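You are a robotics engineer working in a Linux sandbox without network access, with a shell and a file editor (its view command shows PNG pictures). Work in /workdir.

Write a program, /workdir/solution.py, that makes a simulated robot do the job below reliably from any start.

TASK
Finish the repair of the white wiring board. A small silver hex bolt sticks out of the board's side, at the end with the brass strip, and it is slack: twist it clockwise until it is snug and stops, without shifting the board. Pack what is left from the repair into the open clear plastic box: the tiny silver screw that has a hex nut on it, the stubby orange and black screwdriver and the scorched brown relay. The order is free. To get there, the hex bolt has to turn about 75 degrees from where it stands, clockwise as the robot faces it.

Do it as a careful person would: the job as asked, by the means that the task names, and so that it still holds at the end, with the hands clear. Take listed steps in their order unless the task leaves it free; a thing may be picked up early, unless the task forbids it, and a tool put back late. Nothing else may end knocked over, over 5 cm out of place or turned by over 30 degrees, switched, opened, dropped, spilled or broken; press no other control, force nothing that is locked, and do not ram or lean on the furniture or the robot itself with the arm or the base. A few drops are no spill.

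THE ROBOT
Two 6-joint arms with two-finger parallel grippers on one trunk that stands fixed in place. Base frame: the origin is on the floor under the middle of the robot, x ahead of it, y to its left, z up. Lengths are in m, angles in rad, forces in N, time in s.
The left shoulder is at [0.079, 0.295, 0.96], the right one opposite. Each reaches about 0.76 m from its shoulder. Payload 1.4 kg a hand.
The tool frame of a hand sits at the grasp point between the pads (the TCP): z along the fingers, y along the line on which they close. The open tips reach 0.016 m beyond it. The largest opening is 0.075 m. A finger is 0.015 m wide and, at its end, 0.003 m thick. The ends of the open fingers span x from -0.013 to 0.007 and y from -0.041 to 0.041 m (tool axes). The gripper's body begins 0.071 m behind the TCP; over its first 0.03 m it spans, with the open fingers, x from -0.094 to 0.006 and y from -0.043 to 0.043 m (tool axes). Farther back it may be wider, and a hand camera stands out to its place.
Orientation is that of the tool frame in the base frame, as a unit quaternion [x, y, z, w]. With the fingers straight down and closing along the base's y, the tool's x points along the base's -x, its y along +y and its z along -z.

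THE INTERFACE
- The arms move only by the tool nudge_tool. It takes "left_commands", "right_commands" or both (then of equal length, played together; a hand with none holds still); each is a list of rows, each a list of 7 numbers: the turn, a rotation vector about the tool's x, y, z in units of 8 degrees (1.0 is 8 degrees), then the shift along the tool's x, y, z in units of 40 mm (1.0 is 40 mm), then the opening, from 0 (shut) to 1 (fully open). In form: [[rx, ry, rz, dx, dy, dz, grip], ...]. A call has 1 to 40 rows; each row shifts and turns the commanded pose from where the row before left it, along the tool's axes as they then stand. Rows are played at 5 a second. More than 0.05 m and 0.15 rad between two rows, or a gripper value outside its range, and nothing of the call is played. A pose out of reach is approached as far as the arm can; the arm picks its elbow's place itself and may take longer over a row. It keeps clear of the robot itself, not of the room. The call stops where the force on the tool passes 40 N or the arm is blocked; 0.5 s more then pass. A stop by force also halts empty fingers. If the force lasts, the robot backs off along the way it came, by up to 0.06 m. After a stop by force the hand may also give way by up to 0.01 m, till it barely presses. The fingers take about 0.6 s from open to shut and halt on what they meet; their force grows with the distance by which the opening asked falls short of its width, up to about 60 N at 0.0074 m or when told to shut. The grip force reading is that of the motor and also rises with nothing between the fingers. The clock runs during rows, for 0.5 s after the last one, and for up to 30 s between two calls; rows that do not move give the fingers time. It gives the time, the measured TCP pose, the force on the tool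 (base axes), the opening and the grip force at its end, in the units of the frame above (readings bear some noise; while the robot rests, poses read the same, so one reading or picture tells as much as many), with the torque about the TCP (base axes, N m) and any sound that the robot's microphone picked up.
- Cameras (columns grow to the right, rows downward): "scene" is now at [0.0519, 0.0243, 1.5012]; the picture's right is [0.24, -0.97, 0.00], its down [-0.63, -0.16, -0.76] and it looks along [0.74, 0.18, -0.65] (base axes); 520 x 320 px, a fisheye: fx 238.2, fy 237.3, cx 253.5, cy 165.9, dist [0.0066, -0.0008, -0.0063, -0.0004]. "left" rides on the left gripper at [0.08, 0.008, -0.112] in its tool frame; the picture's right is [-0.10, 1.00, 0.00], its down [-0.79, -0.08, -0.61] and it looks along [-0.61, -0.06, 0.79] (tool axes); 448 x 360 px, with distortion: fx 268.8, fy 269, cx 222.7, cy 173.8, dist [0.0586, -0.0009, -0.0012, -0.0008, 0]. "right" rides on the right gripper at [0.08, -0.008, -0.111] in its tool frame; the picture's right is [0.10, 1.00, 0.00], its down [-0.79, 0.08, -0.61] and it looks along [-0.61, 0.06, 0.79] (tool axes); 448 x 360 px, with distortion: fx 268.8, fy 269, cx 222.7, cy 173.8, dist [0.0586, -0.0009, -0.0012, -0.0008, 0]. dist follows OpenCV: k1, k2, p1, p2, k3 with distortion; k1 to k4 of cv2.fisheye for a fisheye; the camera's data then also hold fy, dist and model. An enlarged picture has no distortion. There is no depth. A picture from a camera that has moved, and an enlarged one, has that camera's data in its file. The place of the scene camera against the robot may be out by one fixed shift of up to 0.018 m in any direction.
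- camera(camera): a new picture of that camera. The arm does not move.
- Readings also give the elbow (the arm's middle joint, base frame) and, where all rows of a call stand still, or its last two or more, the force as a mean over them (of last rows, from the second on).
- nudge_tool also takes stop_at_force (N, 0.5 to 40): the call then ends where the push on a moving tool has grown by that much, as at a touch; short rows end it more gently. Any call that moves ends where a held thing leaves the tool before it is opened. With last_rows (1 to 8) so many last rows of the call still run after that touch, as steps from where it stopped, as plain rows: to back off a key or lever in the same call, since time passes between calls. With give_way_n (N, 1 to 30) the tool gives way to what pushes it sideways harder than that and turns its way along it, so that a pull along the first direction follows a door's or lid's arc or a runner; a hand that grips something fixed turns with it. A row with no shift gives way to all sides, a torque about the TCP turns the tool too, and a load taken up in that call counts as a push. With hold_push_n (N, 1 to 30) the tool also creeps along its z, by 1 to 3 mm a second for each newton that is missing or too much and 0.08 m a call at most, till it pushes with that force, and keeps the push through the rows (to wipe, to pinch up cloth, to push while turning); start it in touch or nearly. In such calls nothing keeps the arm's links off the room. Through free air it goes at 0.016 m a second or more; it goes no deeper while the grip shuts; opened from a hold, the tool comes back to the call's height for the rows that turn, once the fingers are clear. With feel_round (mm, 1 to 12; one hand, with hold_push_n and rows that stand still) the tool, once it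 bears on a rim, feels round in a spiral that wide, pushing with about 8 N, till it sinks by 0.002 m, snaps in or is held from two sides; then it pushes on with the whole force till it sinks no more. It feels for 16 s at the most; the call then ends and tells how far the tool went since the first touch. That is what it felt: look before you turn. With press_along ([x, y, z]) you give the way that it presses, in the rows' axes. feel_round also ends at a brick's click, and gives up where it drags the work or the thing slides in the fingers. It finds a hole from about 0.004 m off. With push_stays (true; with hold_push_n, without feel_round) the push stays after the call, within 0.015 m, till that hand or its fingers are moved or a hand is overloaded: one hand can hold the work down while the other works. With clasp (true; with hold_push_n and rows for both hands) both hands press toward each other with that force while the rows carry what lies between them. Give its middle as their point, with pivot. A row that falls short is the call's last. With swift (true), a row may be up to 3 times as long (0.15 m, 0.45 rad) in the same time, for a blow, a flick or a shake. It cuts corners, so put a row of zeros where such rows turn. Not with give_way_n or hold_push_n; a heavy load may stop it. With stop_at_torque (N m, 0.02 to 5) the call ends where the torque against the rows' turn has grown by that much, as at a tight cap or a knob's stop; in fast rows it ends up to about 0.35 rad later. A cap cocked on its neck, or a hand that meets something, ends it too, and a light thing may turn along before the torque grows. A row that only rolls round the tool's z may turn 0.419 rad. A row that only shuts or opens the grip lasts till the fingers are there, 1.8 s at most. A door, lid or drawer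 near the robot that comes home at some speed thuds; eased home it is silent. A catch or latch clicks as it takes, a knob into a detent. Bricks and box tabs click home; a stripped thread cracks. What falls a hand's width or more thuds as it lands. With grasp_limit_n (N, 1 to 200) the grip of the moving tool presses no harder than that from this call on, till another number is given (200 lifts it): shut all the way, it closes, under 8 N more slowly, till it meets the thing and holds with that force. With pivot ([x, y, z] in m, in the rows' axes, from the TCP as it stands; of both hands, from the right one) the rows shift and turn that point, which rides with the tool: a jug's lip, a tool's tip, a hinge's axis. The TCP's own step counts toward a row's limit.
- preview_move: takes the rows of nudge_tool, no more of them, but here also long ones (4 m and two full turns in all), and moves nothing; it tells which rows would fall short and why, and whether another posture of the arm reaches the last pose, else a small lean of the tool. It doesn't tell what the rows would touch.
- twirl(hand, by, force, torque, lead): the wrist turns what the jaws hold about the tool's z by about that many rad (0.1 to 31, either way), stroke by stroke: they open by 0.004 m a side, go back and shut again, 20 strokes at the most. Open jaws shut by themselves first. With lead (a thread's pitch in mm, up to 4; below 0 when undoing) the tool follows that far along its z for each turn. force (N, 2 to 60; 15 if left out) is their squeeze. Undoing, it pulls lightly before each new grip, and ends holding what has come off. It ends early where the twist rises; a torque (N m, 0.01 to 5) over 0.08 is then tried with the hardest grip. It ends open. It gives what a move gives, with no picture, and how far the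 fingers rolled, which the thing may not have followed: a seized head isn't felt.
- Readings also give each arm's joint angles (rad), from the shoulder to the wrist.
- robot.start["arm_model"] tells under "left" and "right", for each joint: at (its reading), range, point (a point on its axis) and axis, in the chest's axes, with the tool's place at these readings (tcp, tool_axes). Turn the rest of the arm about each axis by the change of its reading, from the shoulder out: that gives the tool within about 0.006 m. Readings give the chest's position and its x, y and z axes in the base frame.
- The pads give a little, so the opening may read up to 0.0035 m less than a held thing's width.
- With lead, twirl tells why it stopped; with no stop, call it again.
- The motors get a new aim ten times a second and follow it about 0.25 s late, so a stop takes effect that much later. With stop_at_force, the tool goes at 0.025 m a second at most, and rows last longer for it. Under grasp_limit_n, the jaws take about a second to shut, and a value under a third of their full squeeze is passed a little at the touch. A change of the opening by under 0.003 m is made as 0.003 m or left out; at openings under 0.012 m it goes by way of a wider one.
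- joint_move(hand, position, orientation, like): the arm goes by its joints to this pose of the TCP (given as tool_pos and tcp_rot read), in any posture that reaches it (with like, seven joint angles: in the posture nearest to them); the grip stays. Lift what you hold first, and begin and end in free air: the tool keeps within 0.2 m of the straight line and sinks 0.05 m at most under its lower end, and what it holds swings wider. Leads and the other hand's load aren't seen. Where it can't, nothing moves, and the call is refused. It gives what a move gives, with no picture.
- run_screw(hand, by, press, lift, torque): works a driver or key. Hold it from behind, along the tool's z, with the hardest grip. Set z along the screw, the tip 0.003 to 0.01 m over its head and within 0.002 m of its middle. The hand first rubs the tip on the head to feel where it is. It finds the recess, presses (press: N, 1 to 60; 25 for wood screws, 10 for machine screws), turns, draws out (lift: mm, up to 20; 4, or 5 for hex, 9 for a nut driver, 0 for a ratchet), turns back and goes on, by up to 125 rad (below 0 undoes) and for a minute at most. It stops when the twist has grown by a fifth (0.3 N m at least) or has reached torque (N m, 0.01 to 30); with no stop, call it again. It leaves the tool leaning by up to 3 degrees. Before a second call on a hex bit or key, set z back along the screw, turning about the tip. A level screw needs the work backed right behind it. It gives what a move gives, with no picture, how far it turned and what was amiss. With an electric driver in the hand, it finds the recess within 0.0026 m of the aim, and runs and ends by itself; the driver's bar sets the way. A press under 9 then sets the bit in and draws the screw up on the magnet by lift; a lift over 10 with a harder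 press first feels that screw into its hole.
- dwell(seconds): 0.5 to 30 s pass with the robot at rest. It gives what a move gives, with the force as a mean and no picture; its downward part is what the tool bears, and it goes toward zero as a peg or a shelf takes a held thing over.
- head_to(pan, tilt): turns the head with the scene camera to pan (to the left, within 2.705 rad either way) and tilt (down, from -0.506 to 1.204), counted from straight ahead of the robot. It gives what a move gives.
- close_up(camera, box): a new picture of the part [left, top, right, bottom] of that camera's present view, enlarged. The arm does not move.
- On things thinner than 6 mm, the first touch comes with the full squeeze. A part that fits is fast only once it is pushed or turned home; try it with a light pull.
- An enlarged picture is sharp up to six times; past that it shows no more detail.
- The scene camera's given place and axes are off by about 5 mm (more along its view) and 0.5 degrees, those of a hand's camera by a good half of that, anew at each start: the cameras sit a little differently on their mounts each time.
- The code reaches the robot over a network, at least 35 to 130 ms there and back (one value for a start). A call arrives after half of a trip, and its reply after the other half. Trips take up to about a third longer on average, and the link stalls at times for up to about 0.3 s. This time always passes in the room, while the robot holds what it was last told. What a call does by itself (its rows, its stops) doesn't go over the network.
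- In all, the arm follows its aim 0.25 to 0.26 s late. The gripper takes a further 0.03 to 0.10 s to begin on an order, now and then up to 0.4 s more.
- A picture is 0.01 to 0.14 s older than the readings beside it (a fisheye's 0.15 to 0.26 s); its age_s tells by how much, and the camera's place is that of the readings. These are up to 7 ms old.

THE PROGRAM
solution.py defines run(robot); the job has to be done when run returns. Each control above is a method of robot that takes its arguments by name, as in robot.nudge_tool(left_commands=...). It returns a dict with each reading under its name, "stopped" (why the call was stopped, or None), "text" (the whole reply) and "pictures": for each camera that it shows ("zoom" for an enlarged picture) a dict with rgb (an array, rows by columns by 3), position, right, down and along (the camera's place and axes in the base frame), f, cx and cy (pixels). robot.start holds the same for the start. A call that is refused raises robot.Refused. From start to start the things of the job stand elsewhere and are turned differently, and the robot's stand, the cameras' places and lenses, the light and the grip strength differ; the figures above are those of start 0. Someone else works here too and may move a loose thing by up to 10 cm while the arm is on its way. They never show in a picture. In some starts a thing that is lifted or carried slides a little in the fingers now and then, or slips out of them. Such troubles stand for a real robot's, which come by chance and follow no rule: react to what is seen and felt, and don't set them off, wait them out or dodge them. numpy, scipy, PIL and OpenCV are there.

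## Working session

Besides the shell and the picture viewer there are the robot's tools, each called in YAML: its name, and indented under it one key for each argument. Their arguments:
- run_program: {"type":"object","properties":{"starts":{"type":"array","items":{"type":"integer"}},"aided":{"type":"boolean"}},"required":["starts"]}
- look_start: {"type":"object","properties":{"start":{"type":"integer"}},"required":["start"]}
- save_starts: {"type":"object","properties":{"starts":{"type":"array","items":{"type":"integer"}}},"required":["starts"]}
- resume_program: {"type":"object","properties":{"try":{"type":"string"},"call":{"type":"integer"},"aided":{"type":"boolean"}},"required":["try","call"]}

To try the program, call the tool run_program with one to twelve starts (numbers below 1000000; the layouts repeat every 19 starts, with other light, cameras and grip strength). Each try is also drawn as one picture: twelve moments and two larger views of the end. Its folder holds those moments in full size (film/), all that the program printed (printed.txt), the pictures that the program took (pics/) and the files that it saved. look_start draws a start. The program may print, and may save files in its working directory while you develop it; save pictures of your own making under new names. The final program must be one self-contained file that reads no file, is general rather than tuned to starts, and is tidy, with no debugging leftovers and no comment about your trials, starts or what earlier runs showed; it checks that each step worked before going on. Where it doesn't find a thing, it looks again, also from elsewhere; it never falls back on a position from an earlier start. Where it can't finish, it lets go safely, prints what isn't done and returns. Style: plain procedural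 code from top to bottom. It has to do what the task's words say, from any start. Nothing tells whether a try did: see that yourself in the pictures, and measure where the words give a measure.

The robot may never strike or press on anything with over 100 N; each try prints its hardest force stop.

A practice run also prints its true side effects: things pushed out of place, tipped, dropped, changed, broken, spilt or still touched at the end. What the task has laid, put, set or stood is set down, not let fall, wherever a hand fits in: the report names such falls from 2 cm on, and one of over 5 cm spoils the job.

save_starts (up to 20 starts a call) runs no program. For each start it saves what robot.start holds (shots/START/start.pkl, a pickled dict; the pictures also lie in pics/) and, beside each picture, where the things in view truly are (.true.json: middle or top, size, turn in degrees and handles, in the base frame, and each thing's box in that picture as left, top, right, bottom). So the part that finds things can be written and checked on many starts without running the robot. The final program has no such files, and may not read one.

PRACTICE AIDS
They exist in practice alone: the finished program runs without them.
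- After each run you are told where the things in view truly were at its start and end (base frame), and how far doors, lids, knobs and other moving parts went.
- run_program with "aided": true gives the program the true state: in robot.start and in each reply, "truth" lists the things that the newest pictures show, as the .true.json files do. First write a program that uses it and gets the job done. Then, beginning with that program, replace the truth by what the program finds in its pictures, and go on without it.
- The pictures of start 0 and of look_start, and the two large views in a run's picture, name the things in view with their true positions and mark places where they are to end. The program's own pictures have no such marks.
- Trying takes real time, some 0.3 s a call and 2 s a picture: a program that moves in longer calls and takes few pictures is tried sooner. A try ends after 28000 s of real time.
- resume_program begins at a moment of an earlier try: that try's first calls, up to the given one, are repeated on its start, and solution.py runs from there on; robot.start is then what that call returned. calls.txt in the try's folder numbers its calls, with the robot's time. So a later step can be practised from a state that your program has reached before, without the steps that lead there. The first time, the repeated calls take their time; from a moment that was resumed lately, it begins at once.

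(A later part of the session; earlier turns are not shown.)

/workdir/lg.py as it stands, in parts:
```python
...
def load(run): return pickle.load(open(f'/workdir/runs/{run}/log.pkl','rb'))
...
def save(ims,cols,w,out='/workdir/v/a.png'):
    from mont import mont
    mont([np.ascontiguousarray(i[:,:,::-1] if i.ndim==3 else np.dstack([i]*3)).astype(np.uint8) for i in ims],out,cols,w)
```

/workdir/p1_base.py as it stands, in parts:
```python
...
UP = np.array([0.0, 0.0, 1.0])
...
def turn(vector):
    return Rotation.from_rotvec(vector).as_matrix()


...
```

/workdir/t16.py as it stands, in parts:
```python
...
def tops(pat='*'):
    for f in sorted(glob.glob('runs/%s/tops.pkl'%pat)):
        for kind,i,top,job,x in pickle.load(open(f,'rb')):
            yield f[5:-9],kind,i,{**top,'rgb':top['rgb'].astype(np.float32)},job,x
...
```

```bash
cd /workdir && cat runs/014_start9/printed.txt; echo; cat runs/014_start16/printed.txt
```

```text
survey -6.77 [350  23  39] box [424 257  36] 0.88
things screwdriver [390 355  45] 0.58 relay [424 507 296] 0.79 screw [227 389   0] 0.69
grasp plan screwdriver [ 0  0 21 -4 -1  8] 0.3
locate [82 82 82] [ 1 -3  5] [ 1 -2 -1]
 saw 0.65 [-2  3  0]
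locate [93 93 93] [ 2 -3  5] [ 1 -2 -1]
 saw 0.66 [ 0  0 -1]
  at [-1.  -0.7 -0.1] [ 0.  0. -0.] [0.7, 0.4, 0.4] 0.0519 #31
grip 34.8
release plan [-40  -2   4  -1 -21   1] 0.18
locate [85 85 85] [ 5 -8  5] [ 1 -2 -1]
 saw 0.76 [-1  0  1]
locate [96 96 96] [ 5 -8  5] [ 1 -2 -1]
 saw 0.49 [0 2 0]
  at [-1.2  0.2 -1.1] [0. 0. 0.] [-3.2, -0.4, 3.6] 0.0345 #43
  at [ 2.   0.1 -1.9] [ 0. -1.  0.] [-1.9, -0.4, 3.6] 0.0435 #45
survey -6.77 [350  23  39] box [424 257  36] 0.89
things screwdriver [400 233  32] 0.54 relay [423 507 295] 0.79 screw [227 389   0] 0.69
grasp plan relay [ 0  0 15  0 -2 11] 0.14
locate [80 80 80] [3 0 4] [ 2 -1  0]
 saw 0.76 [-1  2 -2]
locate [87 87 87] [3 1 3] [ 2 -1 -1]
 saw 0.46 [-1  1  3]
  at [ 0.8 -0.6 -0.2] [-0. -0.  0.] [0.1, 0.6, 1.0] 0.0465 #65
grip 27.6
release plan [ 31   7   3 -90   0   0] 0.12
locate [77 77 77] [ 3 -2  4] [ 3 -1  1]
 saw 0.7 [-4  7  2]
locate [81 81 81] [ 3 -2  3] [ 3 -1  1]
 saw 0.59 [0 1 0]
  at [ 0.5 -0.8  3.7] [-0.  0. -0.] [-3.1, -0.4, 7.9] 0.0273 #75
  at [ 2.  -0.9  1.1] [-0. -0. -0.] [-1.7, -0.4, 5.3] 0.0363 #77
survey -6.77 [349  23  39] box [425 259  36] 0.88
things screwdriver [402 234  31] 0.53 relay [445 297 130] 0.43 screw [227 389   0] 0.68
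grasp plan screw [  0 -45  -2  -1   1  11] 0.55
locate [95 95 95] [ 5 -2  4] [ 1 -1 -1]
 saw 0.69 [-1  3  0]
locate [100  99 100] [ 6 -2  5] [ 1 -1 -1]
 saw 0.51 [-1  1  0]
  at [-1.3 -0.3 -0.6] [-0.  0.  0.] [-0.8, -0.9, 2.3] 0.0285 #96
grip 9.0
release plan [ 9 10  7 -4  9  8] 0.29
locate [80 80 80] [ 7 -8  4] [ 1 -2 -1]
 saw 0.89 [1 0 1]
locate [88 88 88] [ 5 -9  5] [ 1 -2 -1]
 saw 0.55 [1 1 0]
  at [ 1.1  0.4 22.4] [ 0. -0. -0.] [0.0, -0.7, 1.5] 0.009 #106
  at [ 0.4  1.  23.2] [ 0.  0. -0.] [-0.4, -0.3, 1.4] 0.018 #108
survey -6.77 [350  23  39] box [426 259  35] 0.87
things screwdriver [405 230  36] 0.54 relay [443 288  46] 0.42
survey -6.77 [350  23  39] box [426 259  35] 0.87
things screwdriver [405 230  36] 0.54 relay [443 288  45] 0.43
swing plan [ 45 -35   1] 0.0
bolt seen [ 9 -3 -6] 0.52
sw 1 fl 44 st 0 gain 0.0 sum 0.0 off [ 3.8 -1.  -1.4]
sw -17 fl 44 st 0 gain 0.1 sum 0.1 off [-0.8 -2.5  0.8]
sw 1 fl 59 st 16 gain 14.6 sum 14.7 off [-1.7 -1.  -1.9]
sw 15 fl 14 st 16 gain 14.9 sum 29.6 off [ 0.7 -0.2 -2.6]
sw 30 fl 29 st 16 gain 14.8 sum 44.4 off [-4.1  1.8 -3.1]
sw -29 fl 29 st 0 gain 0.6 sum 45.0 off [0.6 1.  4.7]
sw -22 fl 29 st 0 gain -0.8 sum 44.2 off [ 5.8 -0.5 11.8]
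sw -28 fl 29 st 0 gain 0.6 sum 44.8 off [-0.6  1.3  1. ]
sw -11 fl 47 st 16 gain 17.8 sum 62.7 off [ 0.7 -0.  -0. ]
sw 2 fl 59 st 16 gain 11.8 sum 74.5 off [-0.3  0.1 -2.3]
sw 7 fl 59 st 7 gain 0.2 sum 74.6 off [-1.6 -1.3 -3. ]
survey -6.77 [349  23  39] box [426 259  35] 0.87
things screwdriver [405 230  35] 0.54 relay [443 288  45] 0.42
The bolt is snug and the three things are in the box.
real s 1003 {'nudge': 874, 'close': 56, 'head_': 2, 'dwell': 6}

survey 3.31 [ 632 -237   40] box [656  40  32] 0.86
things screwdriver [660 210 217] 0.69 relay [704 249 294] 0.76 screw [494 162   0] 0.58
grasp plan screwdriver [ 2 -3 37 -3 -1  9] 1.79
locate [93 93 93] [-1  6  1] [ 0  1 -2]
 saw 0.68 [1 0 1]
locate [79 79 79] [-1  9 -2] [ 0  2 -2]
 saw 0.66 [-1 -2 -3]
  at [-1.1 -0.6 -2.1] [ 0.  0. -1.] [-2.8, -0.2, 2.2] 0.0521 #33
grip 35.6
release plan [ 31  -5  16 -28  21  10] 1.51
locate [80 80 80] [-4  9  0] [ 1  2 -2]
 saw 0.59 [0 2 0]
 saw 0.19 [-5 -1  0]
  at [ 1.  -1.3  0.2] [-0. -0. -0.] [-6.4, 4.0, 1.7] 0.0356 #45
  at [ 5.1 -2.1  7.4] [-0. -1.  0.] [0.8, -1.2, 1.9] 0.0446 #47
survey 3.31 [ 632 -237   40] box [657  40  31] 0.83
things screwdriver [701  53 182] 0.53 relay [704 249 292] 0.83 screw [494 162   0] 0.59
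grasp plan relay [ 1 -1 49  0  1 11] 1.03
locate [95 96 96] [-1  8  1] [ 0  1 -2]
 saw 0.73 [ 0  0 -2]
locate [99 99 99] [-2 10 -2] [ 1  2 -2]
 saw 0.41 [-10  -3   3]
  at [ 1.7 -0.5 -0.1] [-0. -0.  0.] [4.2, -1.1, -1.7] 0.0605 #69
grip 41.6
Trying again, as the left hand was stopped: stopped in row 6 (left hand): the held thing left the tool; the commanded pose is now the measured one
survey 3.31 [ 632 -237   40] box [657  40  31] 0.83
things screwdriver [701  53 182] 0.53 screw [494 162   0] 0.59
release plan [-24  -5  12 -86  -1   0] 0.78
locate [70 70 70] [-3  8  2] [ 1  1 -2]
 saw 0.75 [ 0  0 -1]
 saw 0.32 [ 2 -6  0]
  at [ 0.5 -0.6  1.2] [-0.  0. -0.] [-7.7, 3.7, 2.3] 0.0 #90
Trying again, as the relay has slipped from the fingers
survey 3.31 [ 632 -237   40] box [657  40  30] 0.83
things screwdriver [701  53 182] 0.52 relay [713 243 312] 0.75 screw [494 162   0] 0.59
grasp plan relay [ 0  8 50  1  1 11] 1.36
locate [86 86 86] [-2 17  2] [ 0  1 -3]
 saw 0.75 [-2  3  3]
locate [98 98 97] [-3 14  1] [ 0  0 -3]
 saw 0.64 [1 0 0]
  at [ 0.2 -0.1 -0.7] [-0. -0. -0.] [-7.5, 0.7, 2.0] 0.0513 #110
grip 27.3
release plan [-19   6  12 -79 -10  12] 0.9
locate [80 80 80] [-3 10 -1] [ 1  1 -2]
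 saw 0.62 [-1  3  1]
locate [79 79 79] [-5  9  0] [ 1  1 -3]
 saw 0.45 [ 2 -2 -1]
  at [-0.7  0.2 -1.7] [ 0.  0. -0.] [-7.0, 4.1, 2.4] 0.0273 #121
  at [ 3.7 -1.9  3.3] [-0. -1.  0.] [0.8, -0.4, 1.5] 0.0362 #123
survey 3.31 [ 632 -237   40] box [656  40  31] 0.86
things screwdriver [700  52 181] 0.53 relay [654  30 -17] 0.51 screw [494 162   0] 0.58
grasp plan screw [  0 -23  10   0   1  11] 0.9
locate [103 103 103] [-3  8  4] [ 0  1 -2]
 saw 0.63 [1 0 0]
locate [102 102 102] [-4 10  4] [ 0  1 -2]
 saw 0.56 [-1  2  0]
  at [ 1.7 -1.6  0. ] [-0. -0. -0.] [0.0, 0.3, 1.7] 0.0284 #144
grip 9.2
release plan [-37  -9  13 -84  36   0] 0.85
locate [86 86 86] [-3 10  1] [ 0  1 -2]
 saw 0.74 [ 0  2 -1]
locate [69 69 69] [ 0  8 -1] [ 0  1 -3]
 saw 0.3 [ 1 -1  0]
  at [0.3 0.3 1.5] [-0. -0. -0.] [-3.6, 2.3, 1.7] 0.0089 #155
  at [ 1.5 -0.   2.9] [-0. -1. -0.] [0.5, 0.4, 0.0] 0.0178 #157
survey 3.31 [ 632 -237   40] box [653  39  32] 0.88
things screwdriver [699  54 176] 0.55
survey 3.31 [ 632 -237   40] box [653  39  32] 0.88
things screwdriver [699  54 176] 0.55
swing plan [ 49 -46 -11] 0.01
bolt seen [-2 -4 -4] 0.78
sw -11 fl 46 st 0 gain 0.0 sum 0.0 off [5.3 1.1 1.3]
sw -15 fl 46 st 0 gain 0.4 sum 0.4 off [-3.7 -1.7 -4.8]
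sw -14 fl 47 st 0 gain 0.0 sum 0.4 off [-3.1  2.  -6.8]
sw -14 fl 47 st 0 gain 0.1 sum 0.5 off [-1.7 -0.7 -3.7]
sw -14 fl 46 st 0 gain 0.1 sum 0.6 off [-0.2  0.9 -3. ]
sw 3 fl 2 st 16 gain 16.0 sum 16.6 off [-1.2 -0.  -0.7]
sw 19 fl 18 st 16 gain 15.3 sum 31.9 off [ 0.6 -0.5  1.7]
sw -38 fl 18 st 0 gain 0.4 sum 32.3 off [ 5.9 -4.3 16.8]
sw -39 fl 18 st 0 gain -0.4 sum 31.8 off [ 0.9 -0.2  0.3]
sw -23 fl 36 st 16 gain 17.7 sum 49.5 off [-1.4  0.5 -0.5]
sw -9 fl 51 st 16 gain 15.7 sum 65.2 off [ 0.3 -0.5  0.1]
sw 7 fl 1 st 16 gain 10.4 sum 75.6 off [-3.6  1.  -7.9]
sw 1 fl 1 st 0 gain -0.0 sum 75.6 off [-3.3  3.7 -9.8]
sw 1 fl 1 st 0 gain -0.2 sum 75.4 off [-0.5 -0.4 -0.1]
sw 8 fl 1 st 6 gain 0.0 sum 75.4 off [ 0.3 -0.3  0.4]
survey 3.31 [ 625 -238   41] box [653  39  32] 0.88
things screwdriver [699  54 176] 0.55
Not done: the board has not stayed in its place.
real s 1022 {'nudge': 874, 'close': 64, 'head_': 1, 'dwell': 6}
```

```bash
cd /workdir && cat runs/014_start1/printed.txt; cat lg.py show.py ed.py mk.sh t16.py
```

```text
survey -6.15 [ 291 -184   -3] box [499 -48   7] 0.64
things screwdriver [586 150 208] 0.74 relay [674 120 252] 0.8 screw [492 181   0] 0.86
grasp plan screwdriver [ 2 -1 20 -3 -1  8] 0.64
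locate [81 81 81] [-12 -10   0] [3 0 0]
 saw 0.69 [ 0 -3 -2]
locate [86 86 86] [-13  -9   0] [3 1 0]
 saw 0.7 [-1  3  2]
  at [-0.1 -0.3 -1.1] [ 0.  0. -0.] [-1.4, -0.1, 1.4] 0.052 #32
grip 35.2
release plan [37  1 10 14 15 -4] 0.53
locate [92 93 93] [-12  -9  -3] [ 2 -2 -1]
 saw 0.29 [-34  26  81]
Trying again, as the box is no longer where it was
survey -6.15 [ 291 -184   -3] box [499 -48   7] 0.64
things relay [674 120 252] 0.81 screw [493 181   0] 0.86
release plan [36  1  9 14 17 -4] 0.55
locate [93 94 94] [-10  -5  -3] [3 0 0]
 saw 0.35 [-2  1  2]
locate [96 96 96] [-10  -6  -2] [ 3 -1  0]
 saw 0.21 [-1 -3  0]
  at [ 1.9 -1.6 -0.6] [-0. -0. -0.] [5.4, -4.6, -0.4] 0.0352 #58
  at [ 2.1 -1.1 -0.6] [-0. -0. -0.] [4.0, -2.2, -0.5] 0.0442 #60
survey -6.15 [ 291 -184   -3] box [499 -50   7] 0.64
things screwdriver [545 -44 212] 0.61 relay [674 120 252] 0.8 screw [493 181   0] 0.87
grasp plan relay [ 1  0 45  0  1 11] 0.33
locate [90 90 90] [-12  -8  -4] [2 0 0]
 saw 0.77 [ 1  1 -2]
locate [89 89 89] [-13  -9  -4] [2 1 0]
 saw 0.33 [0 2 2]
  at [ 1.5 -0.5 -1.8] [-0. -0. -0.] [-5.9, 0.6, 1.7] 0.0603 #80
grip 41.4
release plan [-22   4   3 -89 -17   0] 0.15
locate [72 72 72] [-9 -7 -5] [3 0 0]
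 saw 0.55 [2 2 2]
locate [78 78 78] [-9 -8 -5] [ 3 -1  1]
 saw 0.41 [-2  0 -1]
  at [ 0.   0.2 -0.2] [-0.  0.  0.] [1.3, -0.3, 0.9] 0.0414 #91
  at [-0.1  0.3 -0.6] [-0.  0.  0.] [-2.0, 1.3, 2.2] 0.0504 #93
survey -6.15 [ 291 -184   -3] box [499 -50   6] 0.67
things screwdriver [544 -44 212] 0.61 screw [493 181   0] 0.86
grasp plan screw [ 0 -7  7  0  1 11] 0.47
locate [97 97 97] [-11  -7  -1] [2 0 0]
 saw 0.61 [0 3 0]
locate [99 99 99] [-11  -8  -3] [ 2 -1  0]
 saw 0.46 [-1  2  0]
  at [-0.   0.6 -0.8] [0. 0. 0.] [-0.5, 0.1, 1.5] 0.0283 #113
grip 9.2
release plan [-56  -5   6  -1   1 -10] 0.38
locate [95 95 95] [-10  -3  -2] [ 3 -1  0]
 saw 0.63 [-1  2  0]
locate [94 94 94] [-9 -3 -4] [ 2 -1 -1]
 saw 0.34 [ 1 -1  0]
  at [ 0.8 -0.1 -1.2] [0. 0. 0.] [-4.6, 3.8, 1.2] 0.0092 #124
  at [ 1.7 -0.7 -0.2] [ 0.  0. -0.] [-5.2, 4.3, 1.4] 0.0182 #126
survey -6.15 [ 291 -184   -3] box [499 -50   6] 0.66
things screwdriver [544 -44 212] 0.61
survey -6.15 [ 291 -184   -3] box [499 -50   7] 0.67
things screwdriver [544 -44 214] 0.61
swing plan [ 37 -69 -62] 5.37
bolt seen [  6 -15   6] 0.65
sw -62 fl 47 st 0 gain 0.0 sum 0.0 off [ 4.3  0.3 -0.7]
sw -63 fl 47 st 0 gain 0.1 sum 0.1 off [1.6 5.1 3.9]
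sw -62 fl 47 st 0 gain -0.4 sum -0.3 off [-0.8  0.  -0.6]
sw -46 fl 11 st 16 gain 23.6 sum 23.3 off [ 1.1 -0.5 -1.5]
sw -33 fl 27 st 16 gain 15.9 sum 39.3 off [0.1 0.8 1. ]
sw -17 fl 43 st 16 gain 16.2 sum 55.5 off [1.  1.2 3.3]
sw -1 fl 60 st 16 gain 16.6 sum 72.1 off [0.9 0.1 1.5]
sw -60 fl 59 st 0 gain -0.8 sum 71.2 off [-5.8 -2.3 -5.9]
sw -62 fl 59 st 0 gain 0.3 sum 71.6 off [-0.5 -0.6  0.4]
sw -52 fl 2 st 10 gain 3.2 sum 74.8 off [-0.2  0.  -0. ]
sw -51 fl 2 st 6 gain -0.2 sum 74.7 off [0.5 0.9 0.5]
survey -6.15 [ 291 -184   -3] box [499 -50   6] 0.67
things screwdriver [544 -44 212] 0.61
The bolt is snug and the three things are in the box.
real s 922 {'nudge': 793, 'close': 51, 'head_': 1, 'dwell': 6}
import pickle,numpy as np,cv2
np.set_printoptions(precision=4,suppress=True,linewidth=200)
def load(run): return pickle.load(open(f'/workdir/runs/{run}/log.pkl','rb'))
def pics(L,tag,kind=None):
    return [(list(r['pictures'].values())[0],s) for t,n,kw,r,s in L if t.startswith(tag) and n in('camera','close_up') and (kind is None or n==kind)]
def truth(L,n,upto=None):
    for e in L[:upto][::-1]:
        for t in e[3].get('truth',[]):
            if t['name']==n: return t
def save(ims,cols,w,out='/workdir/v/a.png'):
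    from mont import mont
    mont([np.ascontiguousarray(i[:,:,::-1] if i.ndim==3 else np.dstack([i]*3)).astype(np.uint8) for i in ims],out,cols,w)
import sys,pickle,numpy as np
from scipy.spatial.transform import Rotation as Ro
np.set_printoptions(precision=3,suppress=True,linewidth=200)
def show(run,pat='',lo=0,hi=9999):
  L=pickle.load(open(f'/workdir/runs/{run}/log.pkl','rb'))
  for i,(t,n,kw,r,s) in enumerate(L):
    if pat in t and lo<=i<=hi and n=='nudge_tool':
        h='left' if 'left_commands' in kw else 'right'
        A=Ro.from_quat(r[h+'_tcp_rot']).as_matrix()@np.diag([-1,1,-1]);e=Ro.from_matrix(A).as_euler('ZXY',degrees=True)*[1,1,-1]
        print(i,t[:12],h[0],len(kw[h+'_commands']),np.array(r[h+'_tool_pos']),e.round(0),r[h+'_force'],r[h+'_grip_width'],(r['stopped'] or '')[:110],[str(v)[:90] for k,v in r.items() if 'reach' in k or 'sound' in k] or '')
if __name__=='__main__': show(sys.argv[1],*sys.argv[2:3],*map(int,sys.argv[3:]))
def sub(f,a,b,new):
    s=open(f).read();i=s.index(a);j=s.index(b,i+1) if b else len(s);open(f,'w').write(s[:i]+new+s[j:])
def rep(f,a,b):
    s=open(f).read();assert s.count(a)==1,(f,a,s.count(a));open(f,'w').write(s.replace(a,b))
B=True; [ "$1" = nobolt ] && B=False
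cat p1_base.py p2_plan.py p3_pic.py p4_bolt_see.py p5_see.py p5b_things.py p6_pack.py p6b_do.py p7_bolt.py p8_run.py dev.py | sed "s/__BOLT__/$B/" > solution.py; python3 chk.py solution.py
import pickle,sys,glob,time
def note(*a): pass
exec(''.join(open(f).read() for f in ('p1_base.py','p2_plan.py','p3_pic.py','p4_bolt_see.py','p5_see.py','p5b_things.py','p6_pack.py')))
np.set_printoptions(precision=2,suppress=True,linewidth=200)
from lg import save
def tops(pat='*'):
    for f in sorted(glob.glob('runs/%s/tops.pkl'%pat)):
        for kind,i,top,job,x in pickle.load(open(f,'rb')):
            yield f[5:-9],kind,i,{**top,'rgb':top['rgb'].astype(np.float32)},job,x
def crop(top,p,polys,h=60,txt=''):
    c=project(top,np.array(p));o=cv2.resize(cv2.getRectSubPix(np.clip(top['rgb']**0.8*62,0,255).astype(np.uint8),(2*h,2*h),tuple(map(float,c))),(200,200),interpolation=cv2.INTER_CUBIC)
    for P in polys: cv2.polylines(o,[cv2.convexHull((((project(top,P)-c)*100/h+99.5)*16).astype(np.int32))],True,(0,255,0),1,cv2.LINE_AA,4)
    o=o[::-1,::-1].copy();cv2.putText(o,txt,(2,12),0,.42,(255,255,0));return o
```

```bash
cd /workdir && cat fr.py; python3 - <<'E'
from lg import *
for r in ('014_start14','014_start16'):
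    L=load(r)
    print(r,[(i,n[:5]) for i,(t,n,kw,rr,s) in enumerate(L) if n=='close_up' and kw['camera']=='right'])
E
```

```text
import pickle,sys
def note(*a): pass
exec(open('p1_base.py').read())
np.set_printoptions(precision=0,suppress=True,linewidth=200)
def q6(r,h):
    return joints_of(h,np.array(r[h+'_tool_pos']),Rotation.from_quat(r[h+'_tcp_rot']).as_matrix())[0]
def track(run,h='left'):
    L=pickle.load(open(f'/workdir/runs/{run}/log.pkl','rb'))
    r=L[0][3];P=np.array(r[h+'_tool_pos']);A=Rotation.from_quat(r[h+'_tcp_rot']).as_matrix();out=[]
    prev=q6(r,h)
    for i,(t,n,kw,r,s) in enumerate(L):
        if n=='nudge_tool' and h+'_commands' in kw:
            for row in kw[h+'_commands']:
                P=P+A@np.array(row[3:6])*0.04;A=A@turn(np.radians(8)*np.array(row[:3]))
            q=q6(r,h);c=joints_of(h,P,A)[0]
            out.append((i,len(kw[h+'_commands']),c,q,q-prev,P-np.array(r[h+'_tool_pos']),r));prev=q
    return out
if __name__=='__main__':
    for i,n,c,q,d,e,r in track(sys.argv[1],*sys.argv[4:]):
        if int(sys.argv[2])<=i<=int(sys.argv[3]): print(i,n,'q',q*1000,'moved',d*1000,'cmd-q',(c-q)*1000,'mm',e*1000,[k for k in r if 'reach' in k],r['stopped'] or '')
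014_start14 [(9, 'close'), (11, 'close'), (129, 'close'), (131, 'close'), (134, 'close'), (136, 'close'), (141, 'close'), (146, 'close'), (151, 'close'), (153, 'close'), (158, 'close'), (161, 'close'), (163, 'close'), (165, 'close'), (170, 'close'), (175, 'close')]
014_start16 [(9, 'close'), (11, 'close'), (181, 'close'), (183, 'close'), (185, 'close'), (187, 'close'), (189, 'close'), (191, 'close'), (196, 'close'), (201, 'close'), (204, 'close'), (206, 'close'), (211, 'close'), (216, 'close'), (221, 'close'), (223, 'close'), (225, 'close'), (230, 'close')]
```

```bash
cd /workdir && python3 fr.py 014_start14 127 176 right | cut -c1-190; echo; python3 fr.py 014_start16 180 231 right | cut -c1-190
```

```text
127 28 q [ 926.  750. 1604.    2.  -98.  132.] moved [1014.  204.  105. -348.  -32.   44.] cmd-q [ 2. 11.  1. -3. -4.  4.] mm [-3.  0. -6.] [] 
128 29 q [1043.  905. 1833. -374.  -23.  218.] moved [ 117.  155.  229. -376.   75.   85.] cmd-q [  4.  15. -12.  -6.   4.   3.] mm [-0.  3. -3.] [] 
130 4 q [1042.  956. 1726. -329.  -23.  218.] moved [  -1.   51. -107.   45.   -1.   -0.] cmd-q [  4.  14. -12.  11.   5.   2.] mm [-1. -0. -5.] [] 
132 2 q [1042.  956. 1726. -329.  -23.  218.] moved [0. 0. 0. 0. 0. 0.] cmd-q [  4.  14. -12.  11.   5.   2.] mm [-1. -0. -5.] [] 
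133 14 q [1185. 1036. 1585. -189.  380.   34.] moved [ 143.   80. -140.  140.  403. -184.] cmd-q [ -3. -17.  15.  -7.  -9.   6.] mm [0. 0. 5.] [] 
135 8 q [1176.  992. 1612. -172.  366.   35.] moved [ -8. -43.  27.  17. -14.   1.] cmd-q [ -5. -19.   8.  -2. -10.   6.] mm [1. 2. 7.] [] 
137 8 q [1175.  991. 1602. -163.  366.   33.] moved [ -2.  -1. -11.   9.  -0.  -2.] cmd-q [ -6. -15.   3.   1. -11.   5.] mm [2. 2. 6.] [] 
138 2 q [1173.  992. 1603. -166.  360.   36.] moved [-1.  1.  1. -3. -6.  4.] cmd-q [ -4. -16.   2.   4.  -5.   1.] mm [2. 1. 7.] [] 
139 6 q [1083.  960. 1669. -238.  102.  153.] moved [ -90.  -32.   66.  -73. -259.  117.] cmd-q [ -4. -21.   5.  10.  -8.   4.] mm [1. 1. 8.] [] 
140 2 q [1083.  960. 1667. -232.  102.  151.] moved [-0.  1. -2.  7.  0. -2.] cmd-q [ -4. -22.   7.   3.  -8.   6.] mm [1. 1. 9.] [] 
142 8 q [1084.  959. 1660. -221.  104.  148.] moved [ 1. -1. -7. 11.  2. -4.] cmd-q [ -4. -18.   7.  -3.  -6.   8.] mm [2. 2. 8.] [] 
143 2 q [1082.  959. 1661. -219.   96.  155.] moved [-2.  0.  2.  2. -8.  8.] cmd-q [ -2. -18.   6.  -5.   2.  -0.] mm [3. 2. 9.] [] 
144 6 q [ 995.  964. 1704. -298. -134.  271.] moved [ -87.    4.   43.  -79. -230.  116.] cmd-q [ -7. -14.  -1. -13. -31.  13.] mm [ 2.  6. 10.] [] 
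145 2 q [ 992.  964. 1704. -309. -159.  272.] moved [ -3.  -0.  -0. -12. -25.   1.] cmd-q [ -4. -14.  -0.  -1.  -6.  12.] mm [2. 3. 8.] [] 
147 8 q [ 999.  963. 1702. -309. -124.  263.] moved [ 7. -1. -2.  0. 34. -9.] cmd-q [ -5. -12.   4.   1. -12.   1.] mm [1. 0. 5.] [] 
148 2 q [ 996.  962. 1700. -302. -130.  260.] moved [-3. -0. -2.  7. -6. -3.] cmd-q [ -2. -11.   6.  -6.  -6.   4.] mm [1. 1. 5.] [] 
149 6 q [ 915. 1011. 1711. -414. -361.  399.] moved [ -81.   48.   11. -112. -231.  138.] cmd-q [-12.  -5.   4. -11. -32.  13.] mm [ 1. -0.  5.] [] 
150 2 q [ 908. 1010. 1710. -414. -380.  406.] moved [ -8.  -1.  -1.  -0. -20.   7.] cmd-q [ -4.  -4.   6. -11. -13.   6.] mm [0. 0. 3.] [] 
152 8 q [ 920. 1010. 1718. -427. -367.  395.] moved [ 12.   0.   8. -13.  14. -11.] cmd-q [-4. -2.  5. -4. -1.  6.] mm [ 1. -2.  0.] [] 
154 8 q [ 921. 1008. 1724. -424. -350.  386.] moved [ 1. -2.  6.  3. 17. -9.] cmd-q [ -6.   4.   6. -14. -13.   7.] mm [ 0. -1. -1.] [] 
155 2 q [ 919. 1008. 1726. -435. -354.  393.] moved [ -2.   0.   3. -11.  -4.   7.] cmd-q [-4.  3.  4. -2. -9. -0.] mm [-1. -2. -2.] [] 
156 6 q [ 846. 1103. 1712. -611. -578.  585.] moved [ -72.   94.  -14. -176. -224.  192.] cmd-q [ -7.  14.  -2.   8. -22.  -4.] mm [-2. -4. -6.] [] 
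157 2 q [ 845. 1106. 1710. -611. -587.  583.] moved [-1.  3. -2.  0. -9. -2.] cmd-q [ -6.  10.  -1.   7. -12.  -2.] mm [-1. -4. -5.] [] 
159 2 q [ 842. 1107. 1708. -607. -597.  582.] moved [ -3.   1.  -2.   3. -10.  -1.] cmd-q [-3. 10.  2.  4. -2. -1.] mm [-1. -3. -6.] [] 
160 25 q [1175. 1024. 1622. -218.  368.   29.] moved [ 333.  -82.  -87.  390.  965. -553.] cmd-q [ -6. -11.   2.  -1.  -8.   3.] mm [3. 1. 5.] [] 
162 8 q [1177. 1001. 1609. -173.  388.   12.] moved [  2. -23. -13.  45.  20. -17.] cmd-q [ -5. -20.   6.  -2.  -6.   5.] mm [2. 2. 9.] [] 
164 8 q [1173.  987. 1608. -162.  375.   21.] moved [ -3. -14.  -0.  11. -13.   9.] cmd-q [ -6. -19.   6.  -2.  -7.   3.] mm [3. 2. 8.] [] 
166 8 q [1173.  986. 1614. -165.  371.   20.] moved [-0. -2.  6. -3. -4. -1.] cmd-q [ -7. -17.   5.  -4.  -6.   4.] mm [3. 1. 7.] [] 
167 2 q [1171.  985. 1621. -173.  369.   25.] moved [-2. -1.  7. -8. -2.  5.] cmd-q [ -5. -16.  -2.   4.  -4.  -2.] mm [3. 2. 8.] [] 
168 6 q [1082.  954. 1678. -229.  111.  142.] moved [ -89.  -31.   57.  -56. -259.  116.] cmd-q [ -6. -24.   9.  -1.  -8.   2.] mm [ 3.  1. 10.] [] 
169 2 q [1082.  954. 1682. -236.  113.  143.] moved [ 0. -0.  5. -6.  2.  1.] cmd-q [ -7. -24.   4.   5. -10.   1.] mm [ 3.  2. 10.] [] 
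171 8 q [1084.  953. 1666. -218.  122.  134.] moved [  2.  -1. -17.  18.  10.  -9.] cmd-q [ -6. -18.   6.  -2.  -9.   4.] mm [2. 1. 8.] [] 
172 2 q [1084.  953. 1667. -218.  118.  139.] moved [-0.  0.  1.  0. -4.  5.] cmd-q [ -6. -18.   5.  -2.  -4.  -1.] mm [3. 1. 8.] [] 
173 4 q [1047.  952. 1684. -249.   12.  184.] moved [ -37.   -1.   17.  -31. -106.   45.] cmd-q [ -9. -20.   5.  -2. -14.   8.] mm [4. 2. 9.] [] 
174 2 q [1047.  952. 1685. -249.   11.  188.] moved [ 0. -0.  0. -1. -1.  4.] cmd-q [ -9. -19.   4.  -2. -12.   3.] mm [4. 1. 9.] [] 
176 2 q [1047.  952. 1685. -249.   11.  188.] moved [-0.  0. -0. -0. -0. -0.] cmd-q [ -9. -20.   5.  -2. -12.   3.] mm [4. 1. 9.] [] 

180 29 q [  -6. 1041. 1646. -297. -406. -623.] moved [  -4.  284.   11. -252.   -6.   -7.] cmd-q [  3. -26.  -5.  -7.  -3.   4.] mm [10.  2. 16.] [] 
182 5 q [  24. 1036. 1577. -268. -393. -606.] moved [ 30.  -5. -69.  29.  13.  16.] cmd-q [  1. -29.  -5.   4.   5.  10.] mm [ 8.  0. 17.] [] 
184 8 q [  51. 1025. 1586. -295. -336. -630.] moved [ 27. -11.   9. -27.  56. -24.] cmd-q [ -5. -20.  -1.  -6.  -9.  16.] mm [ 5. -1. 12.] [] 
186 8 q [  40. 1027. 1585. -306. -354. -615.] moved [-11.   2.  -1. -11. -18.  15.] cmd-q [ -6. -11.  -3.   8.  -9.   4.] mm [ 2. -2.  6.] [] 
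188 8 q [  41. 1027. 1607. -334. -356. -616.] moved [  1.   1.  22. -28.  -2.  -1.] cmd-q [ -9.  -2. -11.  14. -12.   7.] mm [ 2. -3.  3.] [] 
190 8 q [  33. 1030. 1604. -331. -364. -618.] moved [-7.  2. -3.  2. -8. -2.] cmd-q [ -7.   5. -11.  11. -12.  11.] mm [ 1. -2. -1.] [] 
192 8 q [  37. 1036. 1602. -333. -363. -612.] moved [ 4.  7. -3. -2.  1.  6.] cmd-q [-10.   5.  -8.   6. -14.   7.] mm [ 0. -3. -1.] [] 
193 2 q [  34. 1037. 1601. -334. -371. -611.] moved [-3.  1. -0. -0. -8.  1.] cmd-q [-7.  4. -8.  7. -6.  6.] mm [ 1. -3. -1.] [] 
194 6 q [ -29. 1103. 1398.  -69. -562. -498.] moved [ -63.   66. -203.  265. -190.  114.] cmd-q [ -7.   6. -13.  12. -12.   8.] mm [ 0. -2. -0.] [] 
195 2 q [ -29. 1104. 1391.  -59. -563. -499.] moved [-0.  1. -7. 10. -1. -1.] cmd-q [ -7.   5.  -6.   2. -10.   9.] mm [ 0. -2. -1.] [] 
197 8 q [ -28. 1103. 1400.  -66. -559. -501.] moved [ 0. -2.  9. -7.  4. -3.] cmd-q [ -8.   4.  -6.   0. -12.   9.] mm [ 1. -2.  0.] [] 
198 2 q [ -29. 1105. 1401.  -70. -559. -500.] moved [-1.  2.  0. -3.  0.  1.] cmd-q [ -7.   2.  -6.   4. -12.   7.] mm [ 1. -2.  1.] [] 
199 6 q [ -84. 1233. 1125.  217. -749. -411.] moved [ -55.  128. -276.  287. -190.   90.] cmd-q [ -8.   6.  -8.  -2. -16.  13.] mm [ 1. -2.  1.] [] 
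200 2 q [ -86. 1233. 1126.  215. -753. -404.] moved [-2. -0.  1. -2. -3.  6.] cmd-q [ -7.   6.  -9.   0. -13.   6.] mm [ 1. -2.  1.] [] 
202 2 q [ -86. 1236. 1120.  222. -754. -407.] moved [ 0.  3. -6.  7. -2. -3.] cmd-q [ -7.   3.  -3.  -7. -11.   9.] mm [ 1. -2.  1.] [] 
203 24 q [ 137. 1094. 1810. -781.  -70. -857.] moved [  223.  -141.   690. -1003.   684.  -450.] cmd-q [ -9. -28.  -7.   7. -10.   8.] mm [ 9. -2. 16.] [] 
205 8 q [ 140. 1057. 1797. -738.  -60. -864.] moved [  3. -37. -13.  43.  10.  -7.] cmd-q [-11. -28.  -8.   7. -11.   6.] mm [ 8. -3. 16.] [] 
207 8 q [ 139. 1063. 1789. -743.  -64. -865.] moved [-1.  6. -8. -5. -4. -1.] cmd-q [ -8. -32.  -4.  14.  -6.   6.] mm [ 7. -3. 16.] [] 
208 2 q [ 139. 1061. 1785. -731.  -67. -861.] moved [ 0. -2. -4. 12. -2.  4.] cmd-q [ -9. -30.  -0.   2.  -4.   2.] mm [ 7. -3. 17.] [] 
209 6 q [  80. 1027. 1677. -458. -235. -702.] moved [ -59.  -34. -109.  272. -169.  159.] cmd-q [-11. -30.  -4.   9. -13.   3.] mm [ 7. -3. 16.] [] 
210 2 q [  79. 1025. 1676. -455. -237. -704.] moved [-1. -2. -1.  3. -2. -2.] cmd-q [-10. -28.  -3.   6. -11.   5.] mm [ 7. -3. 16.] [] 
212 8 q [  83. 1025. 1695. -483. -223. -720.] moved [  4.  -1.  19. -28.  14. -15.] cmd-q [-10. -29.  -4.   6. -11.   9.] mm [ 7. -3. 16.] [] 
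213 2 q [  82. 1024. 1695. -483. -223. -720.] moved [-1. -0.  0.  0. -1. -1.] cmd-q [ -9. -29.  -4.   6. -11.   9.] mm [ 7. -2. 16.] [] 
214 6 q [  21. 1044. 1530. -197. -405. -591.] moved [ -62.   20. -166.  286. -181.  129.] cmd-q [-12. -24.  -2. -13. -21.  13.] mm [ 8. -3. 16.] [] 
215 2 q [  21. 1044. 1528. -194. -407. -592.] moved [ 0.  0. -1.  2. -2. -1.] cmd-q [-12. -24.  -0. -15. -19.  14.] mm [ 8. -3. 16.] [] 
217 8 q [  23. 1033. 1532. -216. -403. -587.] moved [  2. -11.   3. -22.   4.   5.] cmd-q [-13. -12.  -4.   4. -19.   6.] mm [ 3. -4.  8.] [] 
218 2 q [  21. 1034. 1530. -205. -420. -581.] moved [ -2.   1.  -1.  11. -17.   6.] cmd-q [-11. -13.  -2.  -6.  -2.   1.] mm [ 5. -6.  9.] [] 
219 6 q [ -37. 1120. 1299.   71. -593. -484.] moved [ -58.   86. -231.  277. -174.   97.] cmd-q [-15. -10.   0. -13. -24.  13.] mm [ 4. -5.  8.] [] 
220 2 q [ -39. 1119. 1300.   70. -594. -476.] moved [-2. -1.  1. -1. -0.  8.] cmd-q [-13.  -9.  -1. -11. -24.   6.] mm [ 4. -4.  8.] [] 
222 9 q [ -27. 1080. 1405.  -65. -545. -512.] moved [  12.  -39.  104. -135.   49.  -37.] cmd-q [ -9.   3.  -2.   6. -11.   5.] mm [-1. -3. -1.] [] 
224 8 q [ -24. 1090. 1428.  -93. -541. -505.] moved [  3.  10.  23. -29.   4.   8.] cmd-q [-13.   6.  -5.   6. -22.   2.] mm [-1. -4. -1.] [] 
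226 8 q [ -30. 1091. 1426.  -93. -550. -515.] moved [ -6.   2.  -2.   0.  -9. -10.] cmd-q [ -8.   4.  -2.   5. -13.  11.] mm [-2. -2. -2.] [] 
227 2 q [ -30. 1093. 1421.  -83. -555. -510.] moved [-0.  2. -5. 10. -5.  4.] cmd-q [-8.  3.  3. -5. -8.  7.] mm [-1. -3. -1.] [] 
228 3 q [ -52. 1135. 1322.   30. -627. -482.] moved [-22.  42. -99. 113. -72.  29.] cmd-q [-10.   2.   4. -10. -13.  18.] mm [-1. -3. -0.] [] 
229 2 q [ -51. 1134. 1324.   28. -625. -476.] moved [ 1. -1.  2. -2.  2.  5.] cmd-q [-10.   3.   3.  -8. -15.  12.] mm [-1. -3. -1.] [] 
231 2 q [ -52. 1134. 1325.   26. -623. -469.] moved [-1. -0.  2. -2.  2.  7.] cmd-q [ -9.   4.   1.  -6. -17.   5.] mm [-0. -3. -0.] [] 
```

```bash
cd /workdir && cat > t22.py <<'E'
import pickle,sys,re
def note(*a): pass
exec(open('p1_base.py').read())
np.set_printoptions(precision=1,suppress=True,linewidth=200)
for run in sys.argv[1:]:
    L=pickle.load(open(f'runs/{run}/log.pkl','rb'));T=pickle.load(open(f'runs/{run}/tops.pkl','rb'))
    head,yaw=[t for t in T if t[0]=='survey'][-2][3]['board'];R=turn(yaw*UP)
    idx=[i for i,(t,n,kw,rr,s) in enumerate(L) if n=='close_up' and kw['camera']=='right'][3:]
    lines=[l for l in open(f'runs/{run}/printed.txt') if l.startswith('sw ')]
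    print(run,len(idx),len(lines))
    for i,l in zip(idx,lines):
        s=L[i][4];P=np.array(s['right_tool_pos']);A=Rotation.from_quat(s['right_tcp_rot']).as_matrix()
        off=np.array(l.split('[')[1].split(']')[0].split(),float)
        print(l[:32].ljust(32),'bolt as read',(P+A@[-0.001,0,0.007]-head)@R*1000+off,'off',off)
E
python3 t22.py 014_start14 014_start16 014_start9 014_start1
```

```text
014_start14 13 13
sw 10 fl 46 st 0 gain 0.0 sum 0. bolt as read [3.6 9.1 1.7] off [ 2.5  0.6 -0. ]
sw -15 fl 46 st 0 gain 0.1 sum 0 bolt as read [1.9 7.  5.3] off [-0.5 -3.1 13.9]
sw -14 fl 45 st 0 gain 0.0 sum 0 bolt as read [3.1 6.4 5.4] off [ 3.  -0.7  2. ]
sw 2 fl 1 st 16 gain 15.8 sum 15 bolt as read [4.3 6.5 3.7] off [1.1 0.  0.2]
sw 17 fl 15 st 16 gain 14.0 sum  bolt as read [2.3 4.2 1.8] off [-1.  -2.3 -2.9]
sw 31 fl 30 st 16 gain 14.0 sum  bolt as read [3.9 4.7 0.7] off [-1.8  2.4 -4.3]
sw 30 fl 30 st 0 gain 0.1 sum 43 bolt as read [3.2 4.6 0.3] off [-1.7 -1.8 -3.1]
sw 46 fl 46 st 16 gain 15.8 sum  bolt as read [ 4.5  5.  -0.2] off [-0.7  0.6 -1.1]
sw -15 fl 44 st 0 gain -1.8 sum  bolt as read [0.5 3.5 5.2] off [ 2.5 -1.6 15.6]
sw -16 fl 45 st 0 gain 0.8 sum 5 bolt as read [0.6 2.9 5.8] off [1.  0.4 4.5]
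sw -15 fl 45 st 0 gain 0.7 sum 5 bolt as read [0.4 2.9 5.4] off [-0.6 -0.6 -1.1]
sw 1 fl 0 st 16 gain 14.8 sum 74 bolt as read [2.1 3.1 3.2] off [ 2.2 -0.1  0.4]
sw 7 fl 2 st 7 gain 1.9 sum 76.2 bolt as read [2.1 3.4 2.9] off [-0.5 -0.5 -1.9]
014_start16 15 15
sw -11 fl 46 st 0 gain 0.0 sum 0 bolt as read [ 0.7 -2.1  5.4] off [5.3 1.1 1.3]
sw -15 fl 46 st 0 gain 0.4 sum 0 bolt as read [-0.6 -4.3  5.2] off [-3.7 -1.7 -4.8]
sw -14 fl 47 st 0 gain 0.0 sum 0 bolt as read [-0.5 -4.   4.7] off [-3.1  2.  -6.8]
sw -14 fl 47 st 0 gain 0.1 sum 0 bolt as read [-1.1 -4.   4.6] off [-1.7 -0.7 -3.7]
sw -14 fl 46 st 0 gain 0.1 sum 0 bolt as read [-1.3 -4.7  4.7] off [-0.2  0.9 -3. ]
sw 3 fl 2 st 16 gain 16.0 sum 16 bolt as read [-2.1 -4.7  4. ] off [-1.2 -0.  -0.7]
sw 19 fl 18 st 16 gain 15.3 sum  bolt as read [-2.9 -4.7  3.9] off [ 0.6 -0.5  1.7]
sw -38 fl 18 st 0 gain 0.4 sum 3 bolt as read [-2.6 -3.8  5.5] off [ 5.9 -4.3 16.8]
sw -39 fl 18 st 0 gain -0.4 sum  bolt as read [-1.2 -3.7  5.5] off [ 0.9 -0.2  0.3]
sw -23 fl 36 st 16 gain 17.7 sum bolt as read [-1.2 -4.3  5.4] off [-1.4  0.5 -0.5]
sw -9 fl 51 st 16 gain 15.7 sum  bolt as read [-2.7 -3.5  5.1] off [ 0.3 -0.5  0.1]
sw 7 fl 1 st 16 gain 10.4 sum 75 bolt as read [-3.6 -4.6  4.7] off [-3.6  1.  -7.9]
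sw 1 fl 1 st 0 gain -0.0 sum 75. bolt as read [-3.1 -4.7  4. ] off [-3.3  3.7 -9.8]
sw 1 fl 1 st 0 gain -0.2 sum 75. bolt as read [-3.3 -4.4  4.1] off [-0.5 -0.4 -0.1]
sw 8 fl 1 st 6 gain 0.0 sum 75.4 bolt as read [-4.1 -5.1  4. ] off [ 0.3 -0.3  0.4]
014_start9 11 11
sw 1 fl 44 st 0 gain 0.0 sum 0.0 bolt as read [-1.9 18.4  1.8] off [ 3.8 -1.  -1.4]
sw -17 fl 44 st 0 gain 0.1 sum 0 bolt as read [-2.2 16.6  3.3] off [-0.8 -2.5  0.8]
sw 1 fl 59 st 16 gain 14.6 sum 1 bolt as read [-2.4 16.4  1.9] off [-1.7 -1.  -1.9]
sw 15 fl 14 st 16 gain 14.9 sum  bolt as read [-2.2 14.9  0.8] off [ 0.7 -0.2 -2.6]
sw 30 fl 29 st 16 gain 14.8 sum  bolt as read [-3.6 16.1  0.1] off [-4.1  1.8 -3.1]
sw -29 fl 29 st 0 gain 0.6 sum 4 bolt as read [-4.9 17.9  3.3] off [0.6 1.  4.7]
sw -22 fl 29 st 0 gain -0.8 sum  bolt as read [-3.4 15.8  3.3] off [ 5.8 -0.5 11.8]
sw -28 fl 29 st 0 gain 0.6 sum 4 bolt as read [-3.8 15.8  3.7] off [-0.6  1.3  1. ]
sw -11 fl 47 st 16 gain 17.8 sum bolt as read [-3.1 15.6  2.7] off [ 0.7 -0.  -0. ]
sw 2 fl 59 st 16 gain 11.8 sum 7 bolt as read [-2.7 15.5  1.3] off [-0.3  0.1 -2.3]
sw 7 fl 59 st 7 gain 0.2 sum 74. bolt as read [-3.1 16.   1.6] off [-1.6 -1.3 -3. ]
014_start1 11 11
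sw -62 fl 47 st 0 gain 0.0 sum 0 bolt as read [ 2.5 17.6 -2.5] off [ 4.3  0.3 -0.7]
sw -63 fl 47 st 0 gain 0.1 sum 0 bolt as read [ 3.4 17.7 -2.2] off [1.6 5.1 3.9]
sw -62 fl 47 st 0 gain -0.4 sum  bolt as read [ 2.7 17.8 -1.8] off [-0.8  0.  -0.6]
sw -46 fl 11 st 16 gain 23.6 sum bolt as read [ 3.7 18.7 -2.4] off [ 1.1 -0.5 -1.5]
sw -33 fl 27 st 16 gain 15.9 sum bolt as read [ 4.3 20.1 -2. ] off [0.1 0.8 1. ]
sw -17 fl 43 st 16 gain 16.2 sum bolt as read [ 6.1 20.1 -1. ] off [1.  1.2 3.3]
sw -1 fl 60 st 16 gain 16.6 sum  bolt as read [ 6.8 20.3 -0.2] off [0.9 0.1 1.5]
sw -60 fl 59 st 0 gain -0.8 sum  bolt as read [ 2.6 18.2 -1.9] off [-5.8 -2.3 -5.9]
sw -62 fl 59 st 0 gain 0.3 sum 7 bolt as read [ 2.8 17.7 -2.1] off [-0.5 -0.6  0.4]
sw -52 fl 2 st 10 gain 3.2 sum 7 bolt as read [ 3.1 17.9 -2. ] off [-0.2  0.  -0. ]
sw -51 fl 2 st 6 gain -0.2 sum 7 bolt as read [ 3.6 18.2 -2.1] off [0.5 0.9 0.5]
```

```bash
cd /workdir && cat > t23.py <<'E'
from lg import *
ims=[]
for r in ('014_start1','014_start14','014_start9','014_start16'):
    L=load(r)
    P=[rr['pictures']['zoom']['rgb'] for i,(t,n,kw,rr,s) in enumerate(L) if n=='close_up' and kw['camera']=='right'][2:]
    ims+=[P[0],P[1],P[3],P[-1]]
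save(ims,4,400)
E
python3 t23.py
```

```text
(no output)
```

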